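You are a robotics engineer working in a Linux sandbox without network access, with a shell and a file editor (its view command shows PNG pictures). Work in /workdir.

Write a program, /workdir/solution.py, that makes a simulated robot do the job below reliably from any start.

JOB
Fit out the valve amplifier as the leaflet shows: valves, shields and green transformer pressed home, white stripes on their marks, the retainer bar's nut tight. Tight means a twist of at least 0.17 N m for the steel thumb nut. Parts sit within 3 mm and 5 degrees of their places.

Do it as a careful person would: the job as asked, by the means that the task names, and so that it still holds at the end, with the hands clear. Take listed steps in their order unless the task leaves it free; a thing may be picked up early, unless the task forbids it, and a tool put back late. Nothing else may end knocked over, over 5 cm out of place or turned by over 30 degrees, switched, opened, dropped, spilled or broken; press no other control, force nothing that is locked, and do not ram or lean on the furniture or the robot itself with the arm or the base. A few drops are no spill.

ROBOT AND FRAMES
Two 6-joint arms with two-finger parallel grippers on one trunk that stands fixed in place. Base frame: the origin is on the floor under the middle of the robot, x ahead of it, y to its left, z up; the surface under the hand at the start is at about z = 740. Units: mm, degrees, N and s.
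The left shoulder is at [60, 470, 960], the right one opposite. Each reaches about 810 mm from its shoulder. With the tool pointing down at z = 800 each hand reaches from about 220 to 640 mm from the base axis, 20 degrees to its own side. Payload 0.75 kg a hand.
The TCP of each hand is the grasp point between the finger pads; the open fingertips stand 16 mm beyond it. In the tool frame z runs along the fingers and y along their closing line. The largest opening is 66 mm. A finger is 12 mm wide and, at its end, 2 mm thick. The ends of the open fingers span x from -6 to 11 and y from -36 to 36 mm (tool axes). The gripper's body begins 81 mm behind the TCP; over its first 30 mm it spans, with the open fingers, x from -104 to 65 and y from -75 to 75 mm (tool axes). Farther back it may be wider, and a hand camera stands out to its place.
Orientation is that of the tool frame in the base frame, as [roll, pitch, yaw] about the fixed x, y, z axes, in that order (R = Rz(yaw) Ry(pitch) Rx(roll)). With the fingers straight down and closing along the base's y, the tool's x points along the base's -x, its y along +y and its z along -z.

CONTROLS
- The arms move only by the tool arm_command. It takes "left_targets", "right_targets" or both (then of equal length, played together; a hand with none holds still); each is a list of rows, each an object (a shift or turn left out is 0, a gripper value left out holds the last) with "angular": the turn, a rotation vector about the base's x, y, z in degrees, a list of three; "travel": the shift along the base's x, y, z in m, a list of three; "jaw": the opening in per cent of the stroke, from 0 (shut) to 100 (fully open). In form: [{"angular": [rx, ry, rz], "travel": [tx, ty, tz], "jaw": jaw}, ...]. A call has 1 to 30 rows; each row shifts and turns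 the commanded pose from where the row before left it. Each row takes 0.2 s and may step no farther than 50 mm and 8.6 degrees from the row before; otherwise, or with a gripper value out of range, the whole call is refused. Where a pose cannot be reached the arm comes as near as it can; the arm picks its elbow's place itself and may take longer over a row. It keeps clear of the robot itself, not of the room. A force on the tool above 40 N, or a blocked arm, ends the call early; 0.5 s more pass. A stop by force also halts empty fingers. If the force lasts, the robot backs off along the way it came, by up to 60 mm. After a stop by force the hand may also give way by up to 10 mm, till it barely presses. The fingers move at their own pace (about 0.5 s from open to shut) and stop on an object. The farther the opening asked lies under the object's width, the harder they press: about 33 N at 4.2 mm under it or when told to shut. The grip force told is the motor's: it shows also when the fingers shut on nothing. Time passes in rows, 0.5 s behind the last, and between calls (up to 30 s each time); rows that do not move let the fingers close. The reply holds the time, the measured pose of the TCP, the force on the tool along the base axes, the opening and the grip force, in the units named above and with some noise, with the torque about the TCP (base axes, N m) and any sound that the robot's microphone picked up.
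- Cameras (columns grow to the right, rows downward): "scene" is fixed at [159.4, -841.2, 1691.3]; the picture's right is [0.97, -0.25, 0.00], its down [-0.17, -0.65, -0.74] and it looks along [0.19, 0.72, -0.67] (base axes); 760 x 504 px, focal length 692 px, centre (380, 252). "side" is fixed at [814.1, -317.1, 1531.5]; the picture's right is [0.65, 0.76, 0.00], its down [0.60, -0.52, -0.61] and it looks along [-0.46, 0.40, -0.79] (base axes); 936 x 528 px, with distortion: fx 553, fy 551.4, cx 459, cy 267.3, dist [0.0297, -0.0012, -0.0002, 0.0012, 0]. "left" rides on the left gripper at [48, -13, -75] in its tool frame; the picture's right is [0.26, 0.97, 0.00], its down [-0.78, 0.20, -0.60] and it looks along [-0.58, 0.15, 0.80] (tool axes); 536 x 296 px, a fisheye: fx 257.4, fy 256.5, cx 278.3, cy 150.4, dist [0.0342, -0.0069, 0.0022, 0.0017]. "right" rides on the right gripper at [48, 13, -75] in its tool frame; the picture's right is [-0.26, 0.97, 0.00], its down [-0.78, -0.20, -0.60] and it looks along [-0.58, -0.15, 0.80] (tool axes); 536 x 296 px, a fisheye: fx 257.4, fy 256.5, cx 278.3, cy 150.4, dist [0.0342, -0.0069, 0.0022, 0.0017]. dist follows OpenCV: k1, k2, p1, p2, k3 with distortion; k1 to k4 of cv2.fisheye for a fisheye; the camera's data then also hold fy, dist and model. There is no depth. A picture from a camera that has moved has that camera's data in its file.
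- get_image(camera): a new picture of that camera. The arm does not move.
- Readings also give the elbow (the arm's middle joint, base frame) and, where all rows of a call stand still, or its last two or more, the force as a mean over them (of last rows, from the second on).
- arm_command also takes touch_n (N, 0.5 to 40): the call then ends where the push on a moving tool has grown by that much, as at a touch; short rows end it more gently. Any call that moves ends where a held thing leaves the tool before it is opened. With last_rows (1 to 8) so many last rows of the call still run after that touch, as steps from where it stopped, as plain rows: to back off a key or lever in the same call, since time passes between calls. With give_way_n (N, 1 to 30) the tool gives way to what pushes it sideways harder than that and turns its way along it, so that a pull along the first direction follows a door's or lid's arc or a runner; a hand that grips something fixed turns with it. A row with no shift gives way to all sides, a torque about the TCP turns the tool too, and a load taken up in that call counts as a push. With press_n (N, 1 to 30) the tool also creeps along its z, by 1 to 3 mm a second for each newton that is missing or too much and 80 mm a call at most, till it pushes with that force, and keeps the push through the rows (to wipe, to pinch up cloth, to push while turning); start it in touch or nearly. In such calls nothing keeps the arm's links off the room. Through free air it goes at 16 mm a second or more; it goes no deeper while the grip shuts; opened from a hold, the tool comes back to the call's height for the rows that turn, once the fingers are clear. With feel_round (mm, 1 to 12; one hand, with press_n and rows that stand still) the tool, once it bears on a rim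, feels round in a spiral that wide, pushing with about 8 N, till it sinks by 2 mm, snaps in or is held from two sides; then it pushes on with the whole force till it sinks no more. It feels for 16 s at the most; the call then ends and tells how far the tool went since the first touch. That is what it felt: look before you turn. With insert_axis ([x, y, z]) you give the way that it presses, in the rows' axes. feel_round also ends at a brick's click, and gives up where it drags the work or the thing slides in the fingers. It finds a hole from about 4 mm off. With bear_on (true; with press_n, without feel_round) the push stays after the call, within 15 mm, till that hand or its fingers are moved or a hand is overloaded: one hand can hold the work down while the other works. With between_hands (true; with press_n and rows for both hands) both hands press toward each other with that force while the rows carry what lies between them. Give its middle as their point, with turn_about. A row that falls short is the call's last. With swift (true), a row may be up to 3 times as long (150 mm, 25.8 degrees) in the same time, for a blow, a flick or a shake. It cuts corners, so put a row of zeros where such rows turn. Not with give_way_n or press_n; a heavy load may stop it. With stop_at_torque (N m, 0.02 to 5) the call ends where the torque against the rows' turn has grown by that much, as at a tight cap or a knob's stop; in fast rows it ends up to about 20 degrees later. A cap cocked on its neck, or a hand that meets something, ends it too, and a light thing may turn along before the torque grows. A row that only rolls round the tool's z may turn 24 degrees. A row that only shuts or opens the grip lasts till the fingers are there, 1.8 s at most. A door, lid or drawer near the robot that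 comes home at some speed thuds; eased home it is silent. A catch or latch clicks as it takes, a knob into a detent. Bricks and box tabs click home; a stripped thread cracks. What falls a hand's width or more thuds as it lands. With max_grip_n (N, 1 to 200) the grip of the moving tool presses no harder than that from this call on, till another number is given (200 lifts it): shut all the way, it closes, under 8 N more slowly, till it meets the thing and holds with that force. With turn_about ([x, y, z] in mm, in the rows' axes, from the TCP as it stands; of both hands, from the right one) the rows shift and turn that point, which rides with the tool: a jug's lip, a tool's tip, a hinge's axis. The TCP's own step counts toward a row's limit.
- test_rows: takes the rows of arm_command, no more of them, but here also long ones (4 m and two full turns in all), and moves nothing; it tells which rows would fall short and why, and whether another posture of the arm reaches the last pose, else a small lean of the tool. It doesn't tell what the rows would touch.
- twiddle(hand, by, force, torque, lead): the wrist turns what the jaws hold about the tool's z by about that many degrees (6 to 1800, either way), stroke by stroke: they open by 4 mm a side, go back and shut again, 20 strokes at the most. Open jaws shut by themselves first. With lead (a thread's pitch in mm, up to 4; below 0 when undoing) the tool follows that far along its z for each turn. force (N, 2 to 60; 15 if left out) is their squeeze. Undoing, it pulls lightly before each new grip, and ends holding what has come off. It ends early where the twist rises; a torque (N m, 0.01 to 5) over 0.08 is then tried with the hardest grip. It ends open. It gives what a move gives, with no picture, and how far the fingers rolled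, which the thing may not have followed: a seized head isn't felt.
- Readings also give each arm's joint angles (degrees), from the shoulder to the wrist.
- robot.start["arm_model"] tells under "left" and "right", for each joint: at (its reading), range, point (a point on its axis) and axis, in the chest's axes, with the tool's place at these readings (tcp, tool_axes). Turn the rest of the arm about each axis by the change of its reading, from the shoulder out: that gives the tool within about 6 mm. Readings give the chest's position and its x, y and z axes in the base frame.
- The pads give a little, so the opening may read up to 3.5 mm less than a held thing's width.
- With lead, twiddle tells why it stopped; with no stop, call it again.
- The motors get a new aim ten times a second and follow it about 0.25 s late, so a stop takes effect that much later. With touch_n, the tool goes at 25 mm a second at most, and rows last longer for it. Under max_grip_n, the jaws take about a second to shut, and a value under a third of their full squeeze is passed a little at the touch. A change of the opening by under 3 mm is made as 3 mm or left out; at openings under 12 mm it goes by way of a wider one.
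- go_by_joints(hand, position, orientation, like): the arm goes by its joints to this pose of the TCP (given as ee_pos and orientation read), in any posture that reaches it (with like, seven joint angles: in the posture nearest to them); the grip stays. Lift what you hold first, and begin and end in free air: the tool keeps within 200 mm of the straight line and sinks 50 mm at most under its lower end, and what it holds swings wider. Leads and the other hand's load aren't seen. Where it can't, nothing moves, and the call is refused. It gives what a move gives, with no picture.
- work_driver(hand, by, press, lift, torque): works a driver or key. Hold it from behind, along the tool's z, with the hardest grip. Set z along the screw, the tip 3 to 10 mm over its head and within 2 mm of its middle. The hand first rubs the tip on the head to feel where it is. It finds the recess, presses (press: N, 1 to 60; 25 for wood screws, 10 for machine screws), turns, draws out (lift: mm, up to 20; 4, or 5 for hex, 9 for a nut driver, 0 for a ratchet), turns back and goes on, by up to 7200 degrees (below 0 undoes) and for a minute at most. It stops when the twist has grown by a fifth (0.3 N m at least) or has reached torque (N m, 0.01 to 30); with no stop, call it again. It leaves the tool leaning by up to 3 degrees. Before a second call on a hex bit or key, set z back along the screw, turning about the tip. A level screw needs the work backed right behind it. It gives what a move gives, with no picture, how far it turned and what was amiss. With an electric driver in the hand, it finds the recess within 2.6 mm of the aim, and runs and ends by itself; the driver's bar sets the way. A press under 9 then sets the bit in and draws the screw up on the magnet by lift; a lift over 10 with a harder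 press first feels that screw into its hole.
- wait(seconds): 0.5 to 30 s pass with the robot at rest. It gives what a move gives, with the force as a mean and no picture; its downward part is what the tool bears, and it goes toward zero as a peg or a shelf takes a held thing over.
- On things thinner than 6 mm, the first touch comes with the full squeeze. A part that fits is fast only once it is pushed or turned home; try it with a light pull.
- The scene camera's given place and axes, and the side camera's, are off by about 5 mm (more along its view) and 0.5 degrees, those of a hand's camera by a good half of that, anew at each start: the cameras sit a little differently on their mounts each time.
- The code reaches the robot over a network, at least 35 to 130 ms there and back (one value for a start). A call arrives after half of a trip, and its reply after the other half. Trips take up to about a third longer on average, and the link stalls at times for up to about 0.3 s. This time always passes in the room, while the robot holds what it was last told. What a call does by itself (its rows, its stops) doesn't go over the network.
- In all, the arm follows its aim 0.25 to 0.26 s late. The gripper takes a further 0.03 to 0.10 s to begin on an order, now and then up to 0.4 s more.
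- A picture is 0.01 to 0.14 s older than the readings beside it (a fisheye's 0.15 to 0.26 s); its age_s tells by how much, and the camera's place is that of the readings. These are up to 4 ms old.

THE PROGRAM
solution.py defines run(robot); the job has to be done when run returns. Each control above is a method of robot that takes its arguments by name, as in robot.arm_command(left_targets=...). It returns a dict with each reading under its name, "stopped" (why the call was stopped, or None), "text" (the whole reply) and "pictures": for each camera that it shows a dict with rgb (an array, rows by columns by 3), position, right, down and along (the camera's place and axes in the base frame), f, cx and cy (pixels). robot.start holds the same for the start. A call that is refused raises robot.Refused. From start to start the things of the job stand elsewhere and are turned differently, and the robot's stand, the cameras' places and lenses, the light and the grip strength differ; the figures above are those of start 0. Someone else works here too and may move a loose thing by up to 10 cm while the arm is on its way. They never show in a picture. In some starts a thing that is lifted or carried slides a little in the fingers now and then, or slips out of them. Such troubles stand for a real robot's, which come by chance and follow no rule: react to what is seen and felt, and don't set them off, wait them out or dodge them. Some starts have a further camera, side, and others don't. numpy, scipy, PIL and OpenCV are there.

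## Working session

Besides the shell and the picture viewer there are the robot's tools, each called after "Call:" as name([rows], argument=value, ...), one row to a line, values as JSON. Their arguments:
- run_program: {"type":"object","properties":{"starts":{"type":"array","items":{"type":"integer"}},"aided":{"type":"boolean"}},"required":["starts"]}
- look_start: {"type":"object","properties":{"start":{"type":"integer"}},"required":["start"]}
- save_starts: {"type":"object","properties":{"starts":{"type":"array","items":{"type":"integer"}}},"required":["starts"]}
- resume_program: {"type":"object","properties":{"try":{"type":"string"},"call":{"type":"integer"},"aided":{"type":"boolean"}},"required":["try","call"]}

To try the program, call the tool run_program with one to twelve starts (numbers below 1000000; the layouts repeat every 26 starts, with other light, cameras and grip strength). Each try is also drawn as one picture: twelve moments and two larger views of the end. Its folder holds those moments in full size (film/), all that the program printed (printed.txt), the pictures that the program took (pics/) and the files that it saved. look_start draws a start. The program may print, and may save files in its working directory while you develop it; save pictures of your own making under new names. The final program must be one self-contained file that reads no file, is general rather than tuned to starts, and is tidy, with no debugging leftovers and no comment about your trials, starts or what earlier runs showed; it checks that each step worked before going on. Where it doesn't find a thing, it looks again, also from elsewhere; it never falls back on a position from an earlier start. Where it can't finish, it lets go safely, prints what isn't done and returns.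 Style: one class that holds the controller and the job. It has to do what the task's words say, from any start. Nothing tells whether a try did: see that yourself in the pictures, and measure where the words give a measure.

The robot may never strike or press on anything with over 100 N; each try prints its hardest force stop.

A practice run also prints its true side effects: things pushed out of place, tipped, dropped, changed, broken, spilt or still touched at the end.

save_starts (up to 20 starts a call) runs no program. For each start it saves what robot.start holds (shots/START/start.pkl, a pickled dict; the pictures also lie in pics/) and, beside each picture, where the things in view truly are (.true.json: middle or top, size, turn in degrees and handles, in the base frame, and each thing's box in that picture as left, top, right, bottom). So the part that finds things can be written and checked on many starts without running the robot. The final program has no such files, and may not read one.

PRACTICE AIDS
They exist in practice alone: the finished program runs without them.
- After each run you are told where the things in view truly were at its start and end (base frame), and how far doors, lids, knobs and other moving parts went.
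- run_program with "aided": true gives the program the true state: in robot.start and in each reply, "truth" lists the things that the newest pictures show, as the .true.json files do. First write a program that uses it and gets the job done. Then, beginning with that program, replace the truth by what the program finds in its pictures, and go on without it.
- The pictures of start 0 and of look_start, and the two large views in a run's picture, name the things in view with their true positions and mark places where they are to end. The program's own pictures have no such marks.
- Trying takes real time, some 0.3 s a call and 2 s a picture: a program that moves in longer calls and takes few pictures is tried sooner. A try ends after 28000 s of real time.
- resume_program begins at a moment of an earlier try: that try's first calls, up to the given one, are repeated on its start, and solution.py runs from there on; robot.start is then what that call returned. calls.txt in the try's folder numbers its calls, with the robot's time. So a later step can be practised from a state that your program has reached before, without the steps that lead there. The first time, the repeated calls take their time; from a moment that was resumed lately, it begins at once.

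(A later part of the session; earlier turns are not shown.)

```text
  #839 regrip(10) 108 gap 24.1
  #840 swivel(1) -108.0 turn -77.7 off [-0.1,0.2,-0.7] Tz 0.10
  #850 regrip(10) 108 gap 23.3
  #851 swivel(1) -108.0 turn 174.2 off [-0.2,0.5,-0.3] Tz 0.17
  #861 settle(3) MISS [0.8,1.,0.6]
  #862 regrip(11) 104 gap 24.3
  swivel raised: the left arm was stopped: stopped in row 16 (left hand): the torque grew by the amount asked; the commanded pose is now the measured one
  #863 stroke(1) STOP stopped in row 16 (left hand): the torque grew by the amount asked; the commanded pose is now the measured one turned -86 -104.0 turn 88.4 off [0.1,1.,-0.9] Tz -0.33
  swivel raised: the left arm was stopped: stopped in row 3 (left hand): the torque grew by the amount asked; the commanded pose is now the measured one
  #864 stroke(1) STOP stopped in row 3 (left hand): the torque grew by the amount asked; the commanded pose is now the measured one turned -5 -20.0 turn 83.7 off [0.2,0.2,-1.1] Tz -0.45
  #867 advance(235) state vaam:822/-90 reba:888/-89 lava:840/-90 lava:840/-91 smva:824 smva:824 smva:824 grtr:823/-90 vash:823 vash:823 vash:823 stnu:899
dump m14 call 867 t 1367.6
END {('green', (80.0, -41.0)): 2, ('large', (74.0, 41.0)): 1} left [] real 2445 cpu 114

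start 48: the program ran to its end; ended at 1291 s after 825 calls; force stops 1, the hardest at 40 N; side effects: none; picture: runs/052_start48/film.png
truly, at the start (base frame, mm): valve amplifier middle [440.0, 166.0, 822.0], turned -90.0 degrees; retainer bar middle [312.0, -36.0, 756.0], turned -88.0 degrees; large valve middle [465.0, -93.0, 798.0], turned -124.0 degrees; large valve middle [628.0, -64.0, 787.0], turned 20.0 degrees; small valve middle [271.0, -12.0, 768.0], turned 25.0 degrees; small valve middle [547.0, 155.0, 768.0], turned -38.0 degrees; small valve middle [570.0, 113.0, 768.0], turned -148.0 degrees; green transformer middle [616.0, 12.0, 770.0], turned -109.0 degrees; valve shield middle [302.0, 305.0, 773.0], turned 119.0 degrees; valve shield middle [291.0, 134.0, 773.0], turned -177.0 degrees; valve shield middle [330.0, 78.0, 773.0], turned -93.0 degrees; steel thumb nut middle [274.0, 214.0, 747.0], turned -35.0 degrees; wooden rest middle [312.0, -36.0, 746.0], turned 2.0 degrees; orange block middle [410.0, 363.0, 765.0], turned -94.0 degrees; valve rack middle [464.0, -63.0, 751.0], turned -89.0 degrees; tall brown block middle [490.0, 437.0, 790.0], turned -97.0 degrees
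truly, at the end (base frame, mm): valve amplifier middle [440.0, 166.0, 822.0], turned -90.0 degrees; retainer bar middle [479.0, 129.0, 888.0], turned -90.0 degrees; large valve middle [480.0, 166.0, 840.0], turned -90.0 degrees; large valve middle [480.0, 92.0, 840.0], turned -92.0 degrees; small valve middle [398.0, 244.0, 824.0], turned -19.0 degrees; small valve middle [398.0, 140.0, 824.0], turned -11.0 degrees; small valve middle [398.0, 192.0, 824.0], turned -121.0 degrees; green transformer middle [398.0, 86.0, 823.0], turned -90.0 degrees; valve shield middle [398.0, 192.0, 823.0], turned 27.0 degrees; valve shield middle [398.0, 244.0, 823.0], turned 165.0 degrees; valve shield middle [398.0, 140.0, 823.0], turned -138.0 degrees; steel thumb nut middle [480.0, 129.0, 899.0], turned 21.0 degrees; teal block middle [410.0, 437.0, 777.0], turned -98.0 degrees; tall brown block middle [490.0, 437.0, 790.0], turned -97.0 degrees; orange block middle [410.0, 363.0, 765.0], turned -94.0 degrees; short cream block middle [330.0, 437.0, 752.0], turned -97.0 degrees
ivel(1) -150.0 turn 27.2 off [-1.5,-0.2,-0.4] Tz 0.14
   STOPPED 711 stopped in row 2 (left hand): the force on the tool passed its limit at 40 N (the readings
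  #721 regrip(11) 142 gap 23.5
  #722 swivel(1) -150.0 turn -122.8 off [0.,-0.3,-0.4] Tz 0.08
  #731 regrip(9) 138 gap 22.9
  #732 swivel(1) -150.0 turn 87.2 off [0.2,-0.1,-0.] Tz 0.12
  #740 regrip(8) 134 gap 22.9
  #741 swivel(1) -150.0 turn -59.2 off [-0.2,-0.1,-0.5] Tz 0.05
  swivel raised: the left arm was stopped: out of reach
  stroke raised: the left arm was stopped: out of reach
  advance raised: the left arm was stopped: out of reach
thumb nut: the left arm was stopped: out of reach
dump m15 call 745 t 1128.1
  #745 next_move(0) ==== nut (37.0, 41.0): nut at [489.,126.,896.] left merit 9.6 lean 10 head -7 h 17 aside None t 1128
  #749 sight_again(0) fit 0.70 share 0.20 n 4 off [-0.7,0.7,-2.3] [0.,0.,-0.]
  #753 sight_again(0) fit 0.61 share 0.84 n 21 off [-1.2,1.,-1.5] [0.2,0.2,0.3]
  #755 swivel(1) -140.0 turn 161.1 off [1.2,-0.2,-0.6] Tz 0.18
  #766 regrip(11) 150 gap 22.9
  #767 swivel(1) -150.0 turn 11.1 off [-0.5,-0.7,-0.1] Tz 0.17
  #776 regrip(9) 150 gap 24.1
  #777 swivel(1) -150.0 turn -138.9 off [0.1,-0.1,-0.5] Tz 0.14
  #786 regrip(9) 150 gap 24.1
  #787 swivel(1) -150.0 turn 71.3 off [0.1,-0.3,-0.4] Tz 0.15
  #795 regrip(8) 146 gap 22.9
  #796 swivel(1) -150.0 turn -78.6 off [0.1,-0.5,-0.5] Tz 0.11
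  #805 regrip(9) 146 gap 23.9
  #806 swivel(1) -150.0 turn 132.8 off [0.4,-0.5,-0.6] Tz 0.34
  #815 regrip(9) 146 gap 23.7
  swivel raised: the left arm was stopped: stopped in row 5 (left hand): the torque grew by the amount asked; the commanded pose is now the measured one
  #816 stroke(1) STOP stopped in row 5 (left hand): the torque grew by the amount asked; the commanded pose is now the measured one turned -19 -150.0 turn 114.2 off [0.2,-0.1,-0.6] Tz -0.22
  swivel raised: the left arm was stopped: stopped in row 3 (left hand): the torque grew by the amount asked; the commanded pose is now the measured one
  #817 stroke(1) STOP stopped in row 3 (left hand): the torque grew by the amount asked; the commanded pose is now the measured one turned -2 -124.0 turn 112.5 off [-0.4,0.2,-0.7] Tz -0.12
  #820 advance(75) state vaam:822/-90 reba:888/-90 lava:840/-90 lava:840/-92 smva:824 smva:824 smva:824 grtr:823/-90 vash:823 vash:823 vash:823 stnu:899
dump m16 call 820 t 1284.5
END {('large', (74.0, 41.0)): 1, ('large', (0.0, 41.0)): 2, ('nut', (37.0, 41.0)): 1} left [] real 2404 cpu 102

start 49: the program ran to its end; ended at 1380 s after 853 calls; force stops 0; side effects: none; picture: runs/052_start49/film.png
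truly, at the start (base frame, mm): valve amplifier middle [440.0, 66.0, 822.0], turned -90.0 degrees; retainer bar middle [299.0, -141.0, 756.0], turned -82.0 degrees; large valve middle [550.0, 15.0, 787.0], turned 163.0 degrees; large valve middle [609.0, -113.0, 787.0], turned -11.0 degrees; small valve middle [607.0, -40.0, 768.0], turned 76.0 degrees; small valve middle [330.0, 62.0, 768.0], turned -79.0 degrees; small valve middle [602.0, -195.0, 768.0], turned 12.0 degrees; green transformer middle [386.0, -179.0, 781.0], turned -59.0 degrees; valve shield middle [298.0, 10.0, 773.0], turned 13.0 degrees; valve shield middle [312.0, 114.0, 773.0], turned 95.0 degrees; valve shield middle [290.0, 198.0, 773.0], turned 144.0 degrees; steel thumb nut middle [256.0, 68.0, 747.0], turned 164.0 degrees; wooden rest middle [299.0, -141.0, 746.0], turned 8.0 degrees; valve rack middle [457.0, -142.0, 751.0], turned -84.0 degrees; mixer faceplate middle [465.0, -325.0, 751.0], turned -88.0 degrees; short cream block middle [330.0, 263.0, 752.0], turned -90.0 degrees
truly, at the end (base frame, mm): valve amplifier middle [440.0, 66.0, 822.0], turned -90.0 degrees; retainer bar middle [480.0, 30.0, 888.0], turned -89.0 degrees; large valve middle [480.0, 66.0, 840.0], turned -91.0 degrees; large valve middle [480.0, -8.0, 840.0], turned -89.0 degrees; small valve middle [398.0, 144.0, 824.0], turned 137.0 degrees; small valve middle [398.0, 92.0, 824.0], turned -113.0 degrees; small valve middle [398.0, 40.0, 824.0], turned 41.0 degrees; green transformer middle [398.0, -14.0, 823.0], turned -89.0 degrees; valve shield middle [398.0, 92.0, 823.0], turned -43.0 degrees; valve shield middle [398.0, 40.0, 823.0], turned 70.0 degrees; valve shield middle [398.0, 144.0, 823.0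], turned -172.0 degrees; steel thumb nut middle [480.0, 29.0, 899.0], turned -146.0 degrees; teal block middle [410.0, 337.0, 777.0], turned -98.0 degrees; tall brown block middle [490.0, 337.0, 790.0], turned -97.0 degrees; open mixer middle [475.0, -540.0, 770.0], turned -90.0 degrees; teal block middle [410.0, 623.0, 777.0], turned -89.0 degrees
ISS [0.7,1.,1.6]
  #684 regrip(11) 92 gap 22.8
  #685 swivel(1) -92.0 turn 26.0 off [0.4,-0.3,-0.2] Tz 0.09
  #694 regrip(9) 92 gap 22.8
  #695 swivel(1) -92.0 turn -65.7 off [0.1,0.5,-0.4] Tz 0.11
  #702 touch_down(1) [-2.5,2.5,-5.]
  #703 settle(1) MISS [-0.5,1.5,-1.]
  #705 regrip(10) 92 gap 22.8
  #706 swivel(1) -96.0 turn -161.6 off [0.1,0.3,-0.4] Tz 0.09
  #715 regrip(9) 100 gap 24.1
  #716 swivel(1) -100.0 turn 98.5 off [-0.1,0.,-0.6] Tz 0.07
  #726 regrip(10) 100 gap 24.1
  #727 swivel(1) -100.0 turn -1.6 off [0.,0.3,-0.6] Tz 0.12
  #737 regrip(10) 100 gap 24.1
  #738 swivel(1) -100.0 turn -102.0 off [0.1,-0.1,-0.8] Tz 0.08
  #747 regrip(9) 100 gap 24.1
  #748 swivel(1) -100.0 turn 157.9 off [-0.3,-0.9,-0.2] Tz 0.10
  #756 regrip(8) 100 gap 24.1
  #757 swivel(1) -100.0 turn 57.9 off [0.2,-0.4,-0.1] Tz 0.13
  #766 regrip(9) 100 gap 23.8
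  #767 swivel(1) -100.0 turn -42.4 off [-0.,-0.6,-0.4] Tz 0.14
  #776 regrip(9) 104 gap 24.4
  #777 swivel(1) -104.0 turn -146.3 off [0.4,1.1,-0.7] Tz 0.10
  #786 settle(3) MISS [0.2,-0.6,2.1]
  #787 regrip(10) 104 gap 24.4
  #788 swivel(1) -104.0 turn 109.7 off [0.1,0.4,-0.3] Tz 0.12
  #796 regrip(8) 104 gap 22.8
  #797 swivel(1) -104.0 turn 5.9 off [-0.1,0.5,-0.2] Tz 0.13
  #806 settle(1) MISS [-1.,0.8,2.5]
  #808 regrip(11) 100 gap 23.8
  #809 swivel(1) -100.0 turn -94.2 off [-0.1,-1.3,-0.4] Tz 0.11
  #821 regrip(12) 104 gap 24.4
  #822 swivel(1) -104.0 turn 161.8 off [0.2,1.1,-0.3] Tz 0.11
  #831 regrip(9) 100 gap 24.4
  #832 swivel(1) -100.0 turn 62.8 off [-0.2,1.6,-0.6] Tz 0.31
  #843 regrip(11) 96 gap 23.1
  swivel raised: the left arm was stopped: stopped in row 3 (left hand): the torque grew by the amount asked; the commanded pose is now the measured one
  #844 stroke(1) STOP stopped in row 3 (left hand): the torque grew by the amount asked; the commanded pose is now the measured one turned -9 -96.0 turn 53.9 off [-0.1,-0.6,-0.1] Tz -0.26
  swivel raised: the left arm was stopped: stopped in row 3 (left hand): the torque grew by the amount asked; the commanded pose is now the measured one
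  #845 stroke(1) STOP stopped in row 3 (left hand): the torque grew by the amount asked; the commanded pose is now the measured one turned -2 -88.0 turn 51.6 off [-0.6,0.2,-0.3] Tz -0.29
  #848 advance(277) state vaam:822/-90 reba:888/-89 lava:840/-91 lava:840/-89 smva:824 smva:824 smva:824 grtr:823/-89 vash:823 vash:823 vash:823 stnu:899
dump m13 call 848 t 1372.7
END {('large', (74.0, 41.0)): 1} left [] real 2474 cpu 121

start 50: the program ran to its end; ended at 854 s after 500 calls; force stops 1, the hardest at 40 N; side effects: none; picture: runs/052_start50/film.png
truly, at the start (base frame, mm): valve amplifier middle [553.0, 23.0, 822.0], turned -97.0 degrees; retainer bar middle [360.0, -166.0, 756.0], turned -85.0 degrees; large valve middle [675.0, -140.0, 787.0], turned 60.0 degrees; large valve middle [675.0, -244.0, 787.0], turned -16.0 degrees; small valve middle [311.0, 88.0, 768.0], turned -76.0 degrees; small valve middle [592.0, -253.0, 768.0], turned -164.0 degrees; small valve middle [365.0, -253.0, 768.0], turned -137.0 degrees; green transformer middle [443.0, -211.0, 781.0], turned -65.0 degrees; valve shield middle [380.0, 159.0, 773.0], turned 103.0 degrees; valve shield middle [409.0, 92.0, 773.0], turned 87.0 degrees; valve shield middle [426.0, 27.0, 773.0], turned -3.0 degrees; steel thumb nut middle [381.0, -5.0, 747.0], turned -158.0 degrees; short cream block middle [380.0, 213.0, 752.0], turned -90.0 degrees; wooden rest middle [360.0, -166.0, 746.0], turned 5.0 degrees; orange block middle [460.0, 213.0, 765.0], turned -94.0 degrees; valve rack middle [518.0, -181.0, 751.0], turned -90.0 degrees
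truly, at the end (base frame, mm): valve amplifier middle [553.0, 23.0, 822.0], turned -97.0 degrees; retainer bar middle [360.0, -166.0, 756.0], turned -85.0 degrees; large valve middle [694.0, 118.0, 757.0], turned 103.0 degrees; large valve middle [592.0, 18.0, 840.0], turned -97.0 degrees; small valve middle [521.0, 106.0, 824.0], turned -172.0 degrees; small valve middle [508.0, 3.0, 824.0], turned 152.0 degrees; small valve middle [514.0, 54.0, 824.0], turned -148.0 degrees; green transformer middle [501.0, -51.0, 823.0], turned -95.0 degrees; valve shield middle [380.0, 159.0, 773.0], turned 103.0 degrees; valve shield middle [409.0, 92.0, 773.0], turned 87.0 degrees; valve shield middle [426.0, 27.0, 773.0], turned -3.0 degrees; steel thumb nut middle [381.0, -5.0, 747.0], turned -158.0 degrees; teal block middle [460.0, 573.0, 777.0], turned -89.0 degrees; teal block middle [460.0, 287.0, 777.0], turned -98.0 degrees; short cream block middle [380.0, 573.0, 752.0], turned -93.0 degrees; short cream block middle [380.0, 287.0, 752.0], turned -97.0 degrees
change [0.,0.9,1.1,-0.3,0.] gap 19.3
  #477 sight_again(0) fit 0.88 share 0.78 n 142 off [0.1,0.4,0.4] [0.2,-0.5,0.] | true-est (tool x,y,z) [-1.5,-0.6,0.2] tilt 1 est [0.1,0.3]
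  #480 aim_over(2) [-0.4,-0.3,0.6]
  #483 touch_down(3) [0.2,-0.7,-1.2]
  #485 touch_down(2) [0.8,-0.8,1.5]
  #487 touch_down(2) [0.,-0.1,2.1]
   HEARD 492 ['heard: snap']
  #492 press(5) True [0.1,-0.,-1.3] turn 0.2 from 0.5
  #495 advance(35) state vaam:822/-97 lava:840/-97 smva:824 smva:824 smva:824 grtr:823/-95
dump m11 call 495 t 791.2
  #495 next_move(0) ==== large (74.0, 41.0): large at [641.,93.,754.] left merit -26.8 lean -110 head -165 h 44 aside [322.,-5.,756.] t 791
  advance raised: neither hand can take the large valve to its place
large valve: neither hand can take the large valve to its place
dump m12 call 496 t 817.4
  #496 next_move(0) ==== large (74.0, 41.0): large at [641.,93.,754.] left merit -26.8 lean -110 head -165 h 44 aside [322.,-5.,756.] t 817
  advance raised: neither hand can take the large valve to its place
large valve: neither hand can take the large valve to its place
dump m13 call 496 t 817.4
  #496 next_move(0) ==== large (74.0, 41.0): large at [641.,93.,754.] left merit -26.8 lean -110 head -165 h 44 aside [322.,-5.,756.] t 817
  advance raised: neither hand can take the large valve to its place
large valve: neither hand can take the large valve to its place
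dump m14 call 496 t 817.4
  #496 next_move(0) ==== large (74.0, 41.0): large at [641.,93.,754.] left merit -26.8 lean -110 head -165 h 44 aside [322.,-5.,756.] t 817
  advance raised: neither hand can take the large valve to its place
large valve: neither hand can take the large valve to its place
Traceback (most recent call last):
  File "solution.py", line 2434, in run
    F.work()
    ~~~~~~^^
  File "solution.py", line 2124, in work
    self.advance(*step)
    ~~~~~~~~~~~~^^^^^^^
  File "solution.py", line 2329, in g
    n = getattr(self.robot, 'n', 0); st = before(self, *a, **k) if before else None
                                          ~~~~~~^^^^^^^^^^^^^^^
  File "solution.py", line 2386, in pre
    if sum(F.failures.values()) > Log.cap: raise RuntimeError('cap')
                                           ^^^^^^^^^^^^^^^^^^^^^^^^^
RuntimeError: cap
dump m15 call 496 t 817.4
END {('large', (74.0, 41.0)): 7} left [('large', (74.0, 41.0)), ('shield', (26.0, -41.0)), ('shield', (-26.0, -41.0)), ('shield', (-78.0, -41.0)), ('bar', (37.0, 41.0)), ('nut', (37.0, 41.0))] real 1678 cpu 225

start 51: the program ran to its end; ended at 851 s after 569 calls; force stops 1, the hardest at 40 N; side effects: none; picture: runs/052_start51/film.png
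truly, at the start (base frame, mm): valve amplifier middle [506.0, 8.0, 822.0], turned -95.0 degrees; retainer bar middle [357.0, -178.0, 756.0], turned -90.0 degrees; large valve middle [635.0, -49.0, 787.0], turned -44.0 degrees; large valve middle [677.0, -219.0, 787.0], turned -96.0 degrees; small valve middle [378.0, -84.0, 768.0], turned 80.0 degrees; small valve middle [317.0, -188.0, 768.0], turned -69.0 degrees; small valve middle [310.0, -112.0, 768.0], turned 40.0 degrees; green transformer middle [430.0, -227.0, 781.0], turned -67.0 degrees; valve shield middle [370.0, 158.0, 773.0], turned -149.0 degrees; valve shield middle [380.0, -15.0, 773.0], turned -83.0 degrees; valve shield middle [342.0, 104.0, 773.0], turned -96.0 degrees; steel thumb nut middle [374.0, 36.0, 747.0], turned -167.0 degrees; short cream block middle [380.0, 213.0, 752.0], turned -90.0 degrees; wooden rest middle [357.0, -178.0, 746.0], turned 0.0 degrees; orange block middle [460.0, 213.0, 765.0], turned -94.0 degrees; short cream block middle [380.0, 287.0, 752.0], turned -97.0 degrees
truly, at the end (base frame, mm): valve amplifier middle [506.0, 8.0, 822.0], turned -95.0 degrees; retainer bar middle [357.0, -178.0, 756.0], turned -90.0 degrees; large valve middle [626.0, -27.0, 757.0], turned -59.0 degrees; large valve middle [546.0, 5.0, 840.0], turned -95.0 degrees; small valve middle [462.0, -14.0, 824.0], turned 77.0 degrees; small valve middle [466.0, 38.0, 824.0], turned -13.0 degrees; small valve middle [471.0, 90.0, 824.0], turned -50.0 degrees; green transformer middle [457.0, -68.0, 823.0], turned -95.0 degrees; valve shield middle [370.0, 158.0, 773.0], turned -149.0 degrees; valve shield middle [380.0, -15.0, 773.0], turned -83.0 degrees; valve shield middle [342.0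, 104.0, 773.0], turned -96.0 degrees; steel thumb nut middle [374.0, 36.0, 747.0], turned -167.0 degrees; teal block middle [460.0, 287.0, 777.0], turned -98.0 degrees; teal block middle [460.0, 573.0, 777.0], turned -88.0 degrees; short cream block middle [380.0, 287.0, 752.0], turned -97.0 degrees; short cream block middle [380.0, 573.0, 752.0], turned -93.0 degrees
hange [0.1,-0.7,0.6,-0.6,-0.] gap 19.4
  #523 touch_down(3) [1.7,3.4,13.2]
  #526 advance(9) state vaam:822/-95 lava:840/-95 smva:824 smva:824 grtr:823/-95
dump m11 call 526 t 762.0
  #526 next_move(0) ==== small (-78.0, -41.0): small at [307.,-26.,741.] left merit 10.5 lean 15 head -57 h 43 aside None t 762
  #529 confirm(0) v0 score 1.03 moved [-0.4,-5.3,-1.3] z 739.9 tilt [-0.1,-0.1]
  #537 confirm(0) v1 score 1.04 moved [1.1,-0.2,-1.1] z 738.8 tilt [-0.1,-0.2]
  #540 inspect(1) v2 share 0.84/0.83 change [0.3,0.2,0.8,-0.2,-0.1] gap 19.1
  #542 inspect(1) v3 share 0.85/0.86 change [0.2,-0.,0.7,-0.1,-0.1] gap 19.1
  #542 sight_again(0) fit 0.86 share 0.71 n 69 off [1.,1.1,0.1] [0.5,0.1,0.6] | true-est (tool x,y,z) [0.1,-0.4,-0.9] tilt 0 est [-0.5,-0.2]
  #544 inspect(1) v4 share 0.82/0.78 change [0.1,-0.1,0.7,0.1,-0.] gap 19.1
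  #544 sight_again(0) fit 0.78 share 0.75 n 114 off [0.1,0.9,0.7] [0.5,-0.3,0.1] | true-est (tool x,y,z) [-0.8,-1.,-0.9] tilt 1 est [0.3,0.3]
  #547 aim_over(2) [-0.1,-0.1,2.4]
  #550 touch_down(3) [0.1,0.4,3.3]
  #552 seek(2) True [1.,0.1,-4.]
  #554 touch_down(2) [0.3,-0.5,2.2]
  #556 touch_down(2) [-0.1,-0.5,2.]
   HEARD 561 ['heard: snap']
  #561 press(5) True [-0.1,0.6,-1.9] turn 6.8 from 7.3
  #564 advance(38) state vaam:822/-95 lava:840/-95 smva:824 smva:824 smva:824 grtr:823/-95
dump m12 call 564 t 812.4
  #564 next_move(0) ==== large (74.0, 41.0): large at [594.,-46.,756.] right merit -32.5 lean 140 head 31 h 44 aside [305.,-77.,756.] t 812
  advance raised: neither hand can take the large valve to its place
large valve: neither hand can take the large valve to its place
Traceback (most recent call last):
  File "solution.py", line 2434, in run
    F.work()
    ~~~~~~^^
  File "solution.py", line 2124, in work
    self.advance(*step)
    ~~~~~~~~~~~~^^^^^^^
  File "solution.py", line 2329, in g
    n = getattr(self.robot, 'n', 0); st = before(self, *a, **k) if before else None
                                          ~~~~~~^^^^^^^^^^^^^^^
  File "solution.py", line 2386, in pre
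    if sum(F.failures.values()) > Log.cap: raise RuntimeError('cap')
                                           ^^^^^^^^^^^^^^^^^^^^^^^^^
RuntimeError: cap
dump m13 call 565 t 844.6
END {('large', (74.0, 41.0)): 4, ('small', (-26.0, -41.0)): 1, ('small', (-78.0, -41.0)): 2} left [('large', (74.0, 41.0)), ('shield', (26.0, -41.0)), ('shield', (-78.0, -41.0)), ('shield', (-26.0, -41.0)), ('bar', (37.0, 41.0)), ('nut', (37.0, 41.0))] real 1689 cpu 174

start 28: the program ran to its end; ended at 1383 s after 910 calls; force stops 2, the hardest at 40 N; side effects: none; picture: runs/052_start28/film.png
truly, at the start (base frame, mm): valve amplifier middle [445.0, 156.0, 822.0], turned -89.0 degrees; retainer bar middle [312.0, -29.0, 756.0], turned -100.0 degrees; large valve middle [493.0, -62.0, 798.0], turned -127.0 degrees; large valve middle [568.0, -65.0, 798.0], turned -42.0 degrees; small valve middle [294.0, 184.0, 768.0], turned -124.0 degrees; small valve middle [376.0, -21.0, 768.0], turned 171.0 degrees; small valve middle [267.0, -33.0, 768.0], turned -159.0 degrees; green transformer middle [559.0, 168.0, 770.0], turned 176.0 degrees; valve shield middle [325.0, 134.0, 773.0], turned -92.0 degrees; valve shield middle [273.0, 99.0, 773.0], turned 140.0 degrees; valve shield middle [607.0, 78.0, 773.0], turned 80.0 degrees; steel thumb nut middle [427.0, 303.0, 747.0], turned -64.0 degrees; wooden rest middle [312.0, -29.0, 746.0], turned -10.0 degrees; valve rack middle [494.0, -32.0, 751.0], turned -92.0 degrees; mixer faceplate middle [465.0, -225.0, 751.0], turned -88.0 degrees; short cream block middle [330.0, 363.0, 752.0], turned -90.0 degrees
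truly, at the end (base frame, mm): valve amplifier middle [444.0, 156.0, 822.0], turned -89.0 degrees; retainer bar middle [484.0, 120.0, 888.0], turned -90.0 degrees; large valve middle [484.0, 156.0, 840.0], turned -91.0 degrees; large valve middle [485.0, 82.0, 840.0], turned -89.0 degrees; small valve middle [402.0, 182.0, 824.0], turned -161.0 degrees; small valve middle [403.0, 130.0, 824.0], turned 75.0 degrees; small valve middle [402.0, 234.0, 824.0], turned -34.0 degrees; green transformer middle [403.0, 76.0, 823.0], turned -90.0 degrees; valve shield middle [403.0, 130.0, 823.0], turned 160.0 degrees; valve shield middle [402.0, 234.0, 823.0], turned -128.0 degrees; valve shield middle [402.0, 182.0, 823.0], turned 45.0 degrees; steel thumb nut middle [485.0, 119.0, 900.0], turned -169.0 degrees; teal block middle [410.0, 437.0, 777.0], turned -98.0 degrees; tall brown block middle [490.0, 437.0, 790.0], turned -97.0 degrees; orange block middle [410.0, 363.0, 765.0], turned -94.0 degrees; open mixer middle [475.0, -440.0, 770.0], turned -90.0 degrees
turn -77.0 off [-0.,0.3,-0.6] Tz 0.06
  #876 swivel(2) -240.0 turn -77.4 off [0.,0.2,-0.7] Tz 0.01
  #878 swivel(2) -240.0 turn -78.0 off [-0.,0.,-0.9] Tz 0.03
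  #880 swivel(2) -240.0 turn -78.3 off [0.,0.,-0.9] Tz 0.01
  #882 swivel(2) -240.0 turn -78.5 off [-0.3,0.1,-1.] Tz -0.04
  #884 swivel(2) -240.0 turn -78.9 off [-0.,0.2,-1.1] Tz 0.09
  #886 swivel(2) -240.0 turn -79.1 off [-0.1,0.1,-1.2] Tz 0.08
  #888 swivel(2) -240.0 turn -79.3 off [-0.2,0.3,-1.3] Tz -0.01
  #890 swivel(2) -240.0 turn -80.0 off [-0.2,0.5,-1.4] Tz 0.09
  #892 swivel(2) -240.0 turn -80.5 off [-0.7,0.9,-2.] Tz 0.12
  #894 swivel(2) -240.0 turn -80.8 off [-0.7,0.8,-2.3] Tz 0.12
  #896 swivel(2) -240.0 turn -81.1 off [-0.9,1.1,-2.5] Tz 0.12
  #898 swivel(2) -240.0 turn -81.7 off [-0.5,0.6,-2.6] Tz 0.11
   STOPPED 900 stopped in row 2 (left hand): the force on the tool passed its limit at 40 N (the readings
  swivel raised: the left arm was stopped: stopped in row 2 (left hand): the force on the tool passed its limit at 40 N (the readings are from after the stop); the commanded pose is now the measured one
  stroke raised: the left arm was stopped: stopped in row 2 (left hand): the force on the tool passed its limit at 40 N (the readings are from after the stop); the commanded pose is now the measured one
  advance raised: the left arm was stopped: stopped in row 2 (left hand): the force on the tool passed its limit at 40 N (the readings are from after the stop); the commanded pose is now the measured one
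thumb nut: the left arm was stopped: stopped in row 2 (left hand): the force on the tool passed its limit at 40 N (the readings are from after the stop); the commanded pose is now the measured one
Traceback (most recent call last):
  File "solution.py", line 2434, in run
    F.work()
    ~~~~~~^^
  File "solution.py", line 2124, in work
    self.advance(*step)
    ~~~~~~~~~~~~^^^^^^^
  File "solution.py", line 2329, in g
    n = getattr(self.robot, 'n', 0); st = before(self, *a, **k) if before else None
                                          ~~~~~~^^^^^^^^^^^^^^^
  File "solution.py", line 2386, in pre
    if sum(F.failures.values()) > Log.cap: raise RuntimeError('cap')
                                           ^^^^^^^^^^^^^^^^^^^^^^^^^
RuntimeError: cap
dump m20 call 903 t 1369.5
the left arm was stopped: out of reach
END {('green', (80.0, -41.0)): 2, ('shield', (26.0, -41.0)): 1, ('bar', (37.0, 41.0)): 3, ('nut', (37.0, 41.0)): 1} left [('nut', (37.0, 41.0))] real 2557 cpu 112

start 62: the program ran to its end; ended at 1840 s after 1175 calls; force stops 1, the hardest at 40 N; side effects: none; picture: runs/052_start62/film.png
truly, at the start (base frame, mm): valve amplifier middle [549.0, -38.0, 822.0], turned -13.0 degrees; retainer bar middle [338.0, -291.0, 756.0], turned -81.0 degrees; large valve middle [631.0, -175.0, 787.0], turned 78.0 degrees; large valve middle [676.0, -246.0, 787.0], turned -70.0 degrees; small valve middle [371.0, -89.0, 768.0], turned 80.0 degrees; small valve middle [395.0, -356.0, 768.0], turned 85.0 degrees; small valve middle [373.0, -201.0, 768.0], turned -169.0 degrees; green transformer middle [458.0, -338.0, 781.0], turned -62.0 degrees; valve shield middle [368.0, 19.0, 773.0], turned 147.0 degrees; valve shield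 middle [369.0, -39.0, 773.0], turned -131.0 degrees; valve shield middle [310.0, -26.0, 773.0], turned 146.0 degrees; steel thumb nut middle [476.0, -170.0, 747.0], turned -20.0 degrees; short cream block middle [380.0, 113.0, 752.0], turned -90.0 degrees; orange block middle [460.0, 113.0, 765.0], turned -94.0 degrees; wooden rest middle [338.0, -291.0, 746.0], turned 9.0 degrees; short cream block middle [380.0, 187.0, 752.0], turned -97.0 degrees
truly, at the end (base frame, mm): valve amplifier middle [549.0, -37.0, 822.0], turned -13.0 degrees; retainer bar middle [593.0, -7.0, 888.0], turned 166.0 degrees; large valve middle [558.0, 2.0, 840.0], turned -14.0 degrees; large valve middle [630.0, -15.0, 840.0], turned -15.0 degrees; small valve middle [464.0, -61.0, 824.0], turned -9.0 degrees; small valve middle [565.0, -84.0, 824.0], turned -55.0 degrees; small valve middle [514.0, -73.0, 824.0], turned 119.0 degrees; green transformer middle [617.0, -96.0, 823.0], turned -12.0 degrees; valve shield middle [514.0, -72.0, 823.0], turned 93.0 degrees; valve shield middle [565.0, -84.0, 823.0], turned -122.0 degrees; valve shield middle [464.0, -61.0, 823.0], turned -3.0 degrees; steel thumb nut middle [594.0, -7.0, 899.0], turned -31.0 degrees; short cream block middle [380.0, 473.0, 752.0], turned -93.0 degrees; wooden rest middle [338.0, -291.0, 746.0], turned 8.0 degrees; mixer faceplate middle [515.0, -475.0, 751.0], turned -88.0 degrees; dowelled board middle [530.0, 330.0, 755.0], turned -90.0 degrees
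w the measured one turned -15 -64.0 turn -121.3 off [-0.8,-3.2,-0.3] Tz -0.01
   STOPPED 1138 stopped in row 6 (right hand): the force on the tool passed its limit at 40 N (the reading
  swivel raised: the right arm was stopped: stopped in row 6 (right hand): the force on the tool passed its limit at 40 N (the readings are from after the stop); the commanded pose is now the measured one
  stroke raised: the right arm was stopped: stopped in row 6 (right hand): the force on the tool passed its limit at 40 N (the readings are from after the stop); the commanded pose is now the measured one
  advance raised: the right arm was stopped: stopped in row 6 (right hand): the force on the tool passed its limit at 40 N (the readings are from after the stop); the commanded pose is now the measured one
thumb nut: the right arm was stopped: stopped in row 6 (right hand): the force on the tool passed its limit at 40 N (the readings are from after the stop); the commanded pose is now the measured one
dump m17 call 1141 t 1791.5
  #1141 next_move(0) ==== nut (37.0, 41.0): nut at [584.,-16.,891.] right merit 1.5 lean 45 head 43 h 15 aside None t 1792
  #1144 sight_again(0) fit 0.56 share 0.20 n 4 off [0.9,2.5,-1.7] [-0.1,-0.1,0.1]
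  #1149 sight_again(0) fit 0.64 share 0.75 n 15 off [0.4,2.,-1.7] [0.1,-0.5,-0.1]
  #1150 settle(1) MISS [-0.8,-1.1,-2.]
  #1152 swivel(1) -32.0 turn -177.7 off [0.9,-0.6,-0.7] Tz 0.19
  #1161 settle(2) MISS [0.4,-0.2,2.7]
  #1165 regrip(13) 60 gap 24.1
  swivel raised: the right arm was stopped: stopped in row 4 (right hand): the torque grew by the amount asked; the commanded pose is now the measured one
  #1166 stroke(1) STOP stopped in row 4 (right hand): the torque grew by the amount asked; the commanded pose is now the measured one turned -15 -60.0 turn 167.5 off [-1.2,-1.3,-0.1] Tz -0.12
  swivel raised: the right arm was stopped: stopped in row 3 (right hand): the torque grew by the amount asked; the commanded pose is now the measured one
  #1167 stroke(1) STOP stopped in row 3 (right hand): the torque grew by the amount asked; the commanded pose is now the measured one turned -2 -44.0 turn 165.4 off [-0.6,-1.,-0.4] Tz 0.01
  #1170 advance(29) state vaam:822/-13 reba:888/166 lava:840/-14 lava:840/-15 smva:824 smva:824 smva:824 grtr:823/-12 vash:823 vash:823 vash:823 stnu:899
dump m18 call 1170 t 1832.0
END {('large', (74.0, 41.0)): 1, ('green', (80.0, -41.0)): 1, ('bar', (37.0, 41.0)): 1, ('nut', (37.0, 41.0)): 1} left [] real 3097 cpu 116

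start 68: the program ran to its end; ended at 1121 s after 731 calls; force stops 0; side effects: va small0 on the floor; picture: runs/052_start68/film.png
truly, at the start (base frame, mm): valve amplifier middle [558.0, 61.0, 822.0], turned -176.0 degrees; retainer bar middle [335.0, -151.0, 756.0], turned -91.0 degrees; large valve middle [679.0, -112.0, 787.0], turned -72.0 degrees; large valve middle [585.0, -235.0, 798.0], turned -39.0 degrees; small valve middle [382.0, -96.0, 768.0], turned -56.0 degrees; small valve middle [304.0, -79.0, 768.0], turned -123.0 degrees; small valve middle [682.0, -213.0, 768.0], turned 58.0 degrees; green transformer middle [321.0, 102.0, 770.0], turned 35.0 degrees; valve shield middle [400.0, 147.0, 773.0], turned -53.0 degrees; valve shield middle [324.0, 27.0, 773.0], turned -68.0 degrees; valve shield middle [318.0, 217.0, 773.0], turned -62.0 degrees; steel thumb nut middle [375.0, 28.0, 747.0], turned 131.0 degrees; wooden rest middle [335.0, -151.0, 746.0], turned -1.0 degrees; short cream block middle [380.0, 213.0, 752.0], turned -90.0 degrees; valve rack middle [509.0, -206.0, 751.0], turned -89.0 degrees; orange block middle [460.0, 213.0, 765.0], turned -94.0 degrees
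truly, at the end (base frame, mm): valve amplifier middle [557.0, 63.0, 822.0], turned -175.0 degrees; retainer bar middle [335.0, -151.0, 756.0], turned -91.0 degrees; large valve middle [487.0, 16.0, 840.0], turned -174.0 degrees; large valve middle [561.0, 23.0, 840.0], turned -174.0 degrees; small valve middle [243.0, 9.0, 11.0], turned -86.0 degrees; small valve middle [580.0, 107.0, 824.0], turned -157.0 degrees; small valve middle [631.0, 111.0, 824.0], turned 159.0 degrees; green transformer middle [474.0, 98.0, 823.0], turned -177.0 degrees; valve shield middle [400.0, 147.0, 773.0], turned -53.0 degrees; valve shield middle [324.0, 27.0, 773.0], turned -68.0 degrees; valve shield middle [318.0, 217.0, 773.0], turned -62.0 degrees; steel thumb nut middle [375.0, 28.0, 747.0], turned 131.0 degrees; teal block middle [460.0, 287.0, 777.0], turned -98.0 degrees; teal block middle [460.0, 573.0, 777.0], turned -88.0 degrees; short cream block middle [380.0, 287.0, 752.0], turned -97.0 degrees; tall brown block middle [540.0, 287.0, 790.0], turned -97.0 degrees
ed [0.1,0.,0.2] z 739.4 tilt [-0.1,0.3]
  #615 look_again(56) bar[333.,-150.,752.]1.08 shield[320.,28.,739.]1.20 shield[313.,217.,739.]1.17 shield[395.,148.,739.]1.19 nut[371.,29.,739.]1.10
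  next_move raised: it is not to be seen
  advance raised: it is not to be seen
small valve: it is not to be seen
dump m14 call 615 t 973.2
  #671 confirm(0) v21 score 1.09 moved [-0.2,0.7,0.4] z 752.0 tilt [0.7,-0.6]
  #671 confirm(0) v21 score 1.20 moved [0.1,0.,0.1] z 739.3 tilt [0.,0.5]
  #671 confirm(0) v21 score 1.15 moved [-0.3,-0.3,0.3] z 739.7 tilt [0.3,0.7]
  #671 confirm(0) v22 score 1.15 moved [-0.4,0.1,0.4] z 739.6 tilt [0.6,0.7]
  #671 confirm(0) v21 score 1.15 moved [-0.2,0.2,0.3] z 739.7 tilt [-0.1,0.3]
  #671 look_again(56) bar[333.,-149.,752.]1.09 shield[320.,28.,739.]1.20 shield[313.,217.,740.]1.15 shield[395.,148.,740.]1.15 nut[371.,29.,740.]1.15
  next_move raised: it is not to be seen
  advance raised: it is not to be seen
small valve: it is not to be seen
dump m15 call 671 t 1040.0
  #727 confirm(0) v20 score 1.14 moved [-0.3,-0.8,0.4] z 752.3 tilt [0.7,-0.5]
  #727 confirm(0) v21 score 1.20 moved [-0.2,-0.5,0.1] z 739.4 tilt [0.1,0.5]
  #727 confirm(0) v22 score 1.11 moved [0.3,-0.,-0.5] z 739.2 tilt [0.2,0.6]
  #727 confirm(0) v22 score 1.17 moved [0.5,-0.1,-0.4] z 739.2 tilt [0.4,0.6]
  #727 confirm(0) v21 score 1.10 moved [-0.1,-0.4,-0.5] z 739.2 tilt [-0.,0.3]
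  #727 look_again(56) bar[333.,-150.,752.]1.14 shield[320.,27.,739.]1.20 shield[313.,217.,739.]1.11 shield[395.,148.,739.]1.17 nut[371.,29.,739.]1.10
  next_move raised: it is not to be seen
  advance raised: it is not to be seen
small valve: it is not to be seen
Traceback (most recent call last):
  File "solution.py", line 2434, in run
    F.work()
    ~~~~~~^^
  File "solution.py", line 2124, in work
    self.advance(*step)
    ~~~~~~~~~~~~^^^^^^^
  File "solution.py", line 2329, in g
    n = getattr(self.robot, 'n', 0); st = before(self, *a, **k) if before else None
                                          ~~~~~~^^^^^^^^^^^^^^^
  File "solution.py", line 2386, in pre
    if sum(F.failures.values()) > Log.cap: raise RuntimeError('cap')
                                           ^^^^^^^^^^^^^^^^^^^^^^^^^
RuntimeError: cap
dump m16 call 727 t 1107.2
END {('large', (0.0, 41.0)): 1, ('small', (26.0, -41.0)): 6} left [('small', (26.0, -41.0)), ('shield', (-78.0, -41.0)), ('shield', (-26.0, -41.0)), ('shield', (26.0, -41.0)), ('bar', (37.0, 41.0)), ('nut', (37.0, 41.0))] real 2078 cpu 167
```

```bash
cd /workdir; for s in 50 51; do echo "=========== $s"; grep "====\|raised\|STOPPED\|END\|HEARD.*\(pop\|thud\)" runs/052_start$s/printed.txt | cut -c1-190 | head -40; done
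```

```text
=========== 50
  #72 next_move(0) ==== large (0.0, 41.0): large at [671.,-251.,740.] right merit 7.4 lean 25 head 19 h 59 aside [402.,-73.,740.] t 122
  #105 next_move(0) ==== large (0.0, 41.0): large at [672.,-151.,740.] right merit 7.3 lean 40 head 12 h 44 aside [322.,-53.,740.] t 190
  #137 next_move(0) ==== large (0.0, 41.0): large at [404.,-74.,740.] right merit 7.0 lean 5 head -239 h 59 aside [322.,27.,740.] t 257
  #161 next_move(0) ==== large (0.0, 41.0): large at [324.,29.,741.] left merit 7.0 lean 40 head -4 h 59 aside None t 304
  #207 next_move(0) ==== large (74.0, 41.0): large at [321.,-52.,740.] right merit 8.6 lean 30 head -152 h 59 aside None t 374
   STOPPED 253 stopped in row 3 (right hand): the force on the tool passed its limit at 40 N (the reading
  advance raised: the large valve did not snap in
  #259 next_move(0) ==== large (74.0, 41.0): large at [580.,-59.,833.] right merit 9.2 lean 40 head 51 h 44 aside None t 452
  advance raised: the fingers did not close on the large valve
  #344 next_move(0) ==== large (74.0, 41.0): large at [641.,93.,754.] left merit -27.1 lean -110 head -165 h 44 aside [288.,-19.,756.] t 552
  advance raised: neither hand can take the large valve to its place
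  #344 next_move(0) ==== small (26.0, -41.0): small at [587.,-259.,739.] right merit 9.4 lean 25 head 88 h 43 aside None t 552
  #379 next_move(0) ==== small (-26.0, -41.0): small at [359.,-257.,740.] right merit 5.8 lean 35 head 86 h 43 aside None t 627
  #417 next_move(0) ==== green (80.0, -41.0): green at [436.,-214.,752.] right merit 10.5 lean 15 head 84 h 42 aside None t 683
  #460 next_move(0) ==== small (-78.0, -41.0): small at [306.,85.,741.] left merit 10.5 lean 15 head 7 h 43 aside None t 739
  #495 next_move(0) ==== large (74.0, 41.0): large at [641.,93.,754.] left merit -26.8 lean -110 head -165 h 44 aside [322.,-5.,756.] t 791
  advance raised: neither hand can take the large valve to its place
  #496 next_move(0) ==== large (74.0, 41.0): large at [641.,93.,754.] left merit -26.8 lean -110 head -165 h 44 aside [322.,-5.,756.] t 817
  advance raised: neither hand can take the large valve to its place
  #496 next_move(0) ==== large (74.0, 41.0): large at [641.,93.,754.] left merit -26.8 lean -110 head -165 h 44 aside [322.,-5.,756.] t 817
  advance raised: neither hand can take the large valve to its place
  #496 next_move(0) ==== large (74.0, 41.0): large at [641.,93.,754.] left merit -26.8 lean -110 head -165 h 44 aside [322.,-5.,756.] t 817
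  advance raised: neither hand can take the large valve to its place
END {('large', (74.0, 41.0)): 7} left [('large', (74.0, 41.0)), ('shield', (26.0, -41.0)), ('shield', (-26.0, -41.0)), ('shield', (-78.0, -41.0)), ('bar', (37.0, 41.0)), ('nut', (37.0, 41.0)
=========== 51
  #71 next_move(0) ==== large (0.0, 41.0): large at [688.,-213.,740.] right merit 5.1 lean 60 head 69 h 44 aside None t 119
  #122 next_move(0) ==== large (74.0, 41.0): large at [643.,-44.,740.] right merit 3.1 lean 60 head 62 h 74 aside None t 197
   STOPPED 182 stopped in row 3 (right hand): the force on the tool passed its limit at 40 N (the reading
  advance raised: the large valve did not snap in
  #196 next_move(0) ==== large (74.0, 41.0): large at [547.,-64.,842.] right merit 9.5 lean 30 head 52 h 59 aside None t 318
  advance raised: the fingers did not close on the large valve
  #286 next_move(0) ==== large (74.0, 41.0): large at [594.,-46.,756.] right merit -33.1 lean 140 head 31 h 44 aside [269.,-23.,756.] t 429
  advance raised: neither hand can take the large valve to its place
  #286 next_move(0) ==== small (26.0, -41.0): small at [386.,-80.,740.] right merit 10.2 lean 20 head 31 h 43 aside None t 429
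  #333 next_move(0) ==== green (80.0, -41.0): green at [439.,-226.,752.] right merit 10.5 lean 15 head -263 h 42 aside None t 518
  #374 next_move(0) ==== small (-26.0, -41.0): small at [326.,-185.,739.] right merit 8.6 lean 30 head 4 h 43 aside None t 573
  advance raised: the small valve did not go into its socket
  #442 next_move(0) ==== small (-78.0, -41.0): small at [319.,-108.,740.] left merit 10.3 lean 25 head -36 h 43 aside None t 655
  advance raised: the small valve did not go into its socket
  advance raised: the small valve did not go into its socket
  #526 next_move(0) ==== small (-78.0, -41.0): small at [307.,-26.,741.] left merit 10.5 lean 15 head -57 h 43 aside None t 762
  #564 next_move(0) ==== large (74.0, 41.0): large at [594.,-46.,756.] right merit -32.5 lean 140 head 31 h 44 aside [305.,-77.,756.] t 812
  advance raised: neither hand can take the large valve to its place
END {('large', (74.0, 41.0)): 4, ('small', (-26.0, -41.0)): 1, ('small', (-78.0, -41.0)): 2} left [('large', (74.0, 41.0)), ('shield', (26.0, -41.0)), ('shield', (-78.0, -41.0)), ('shield', 
```

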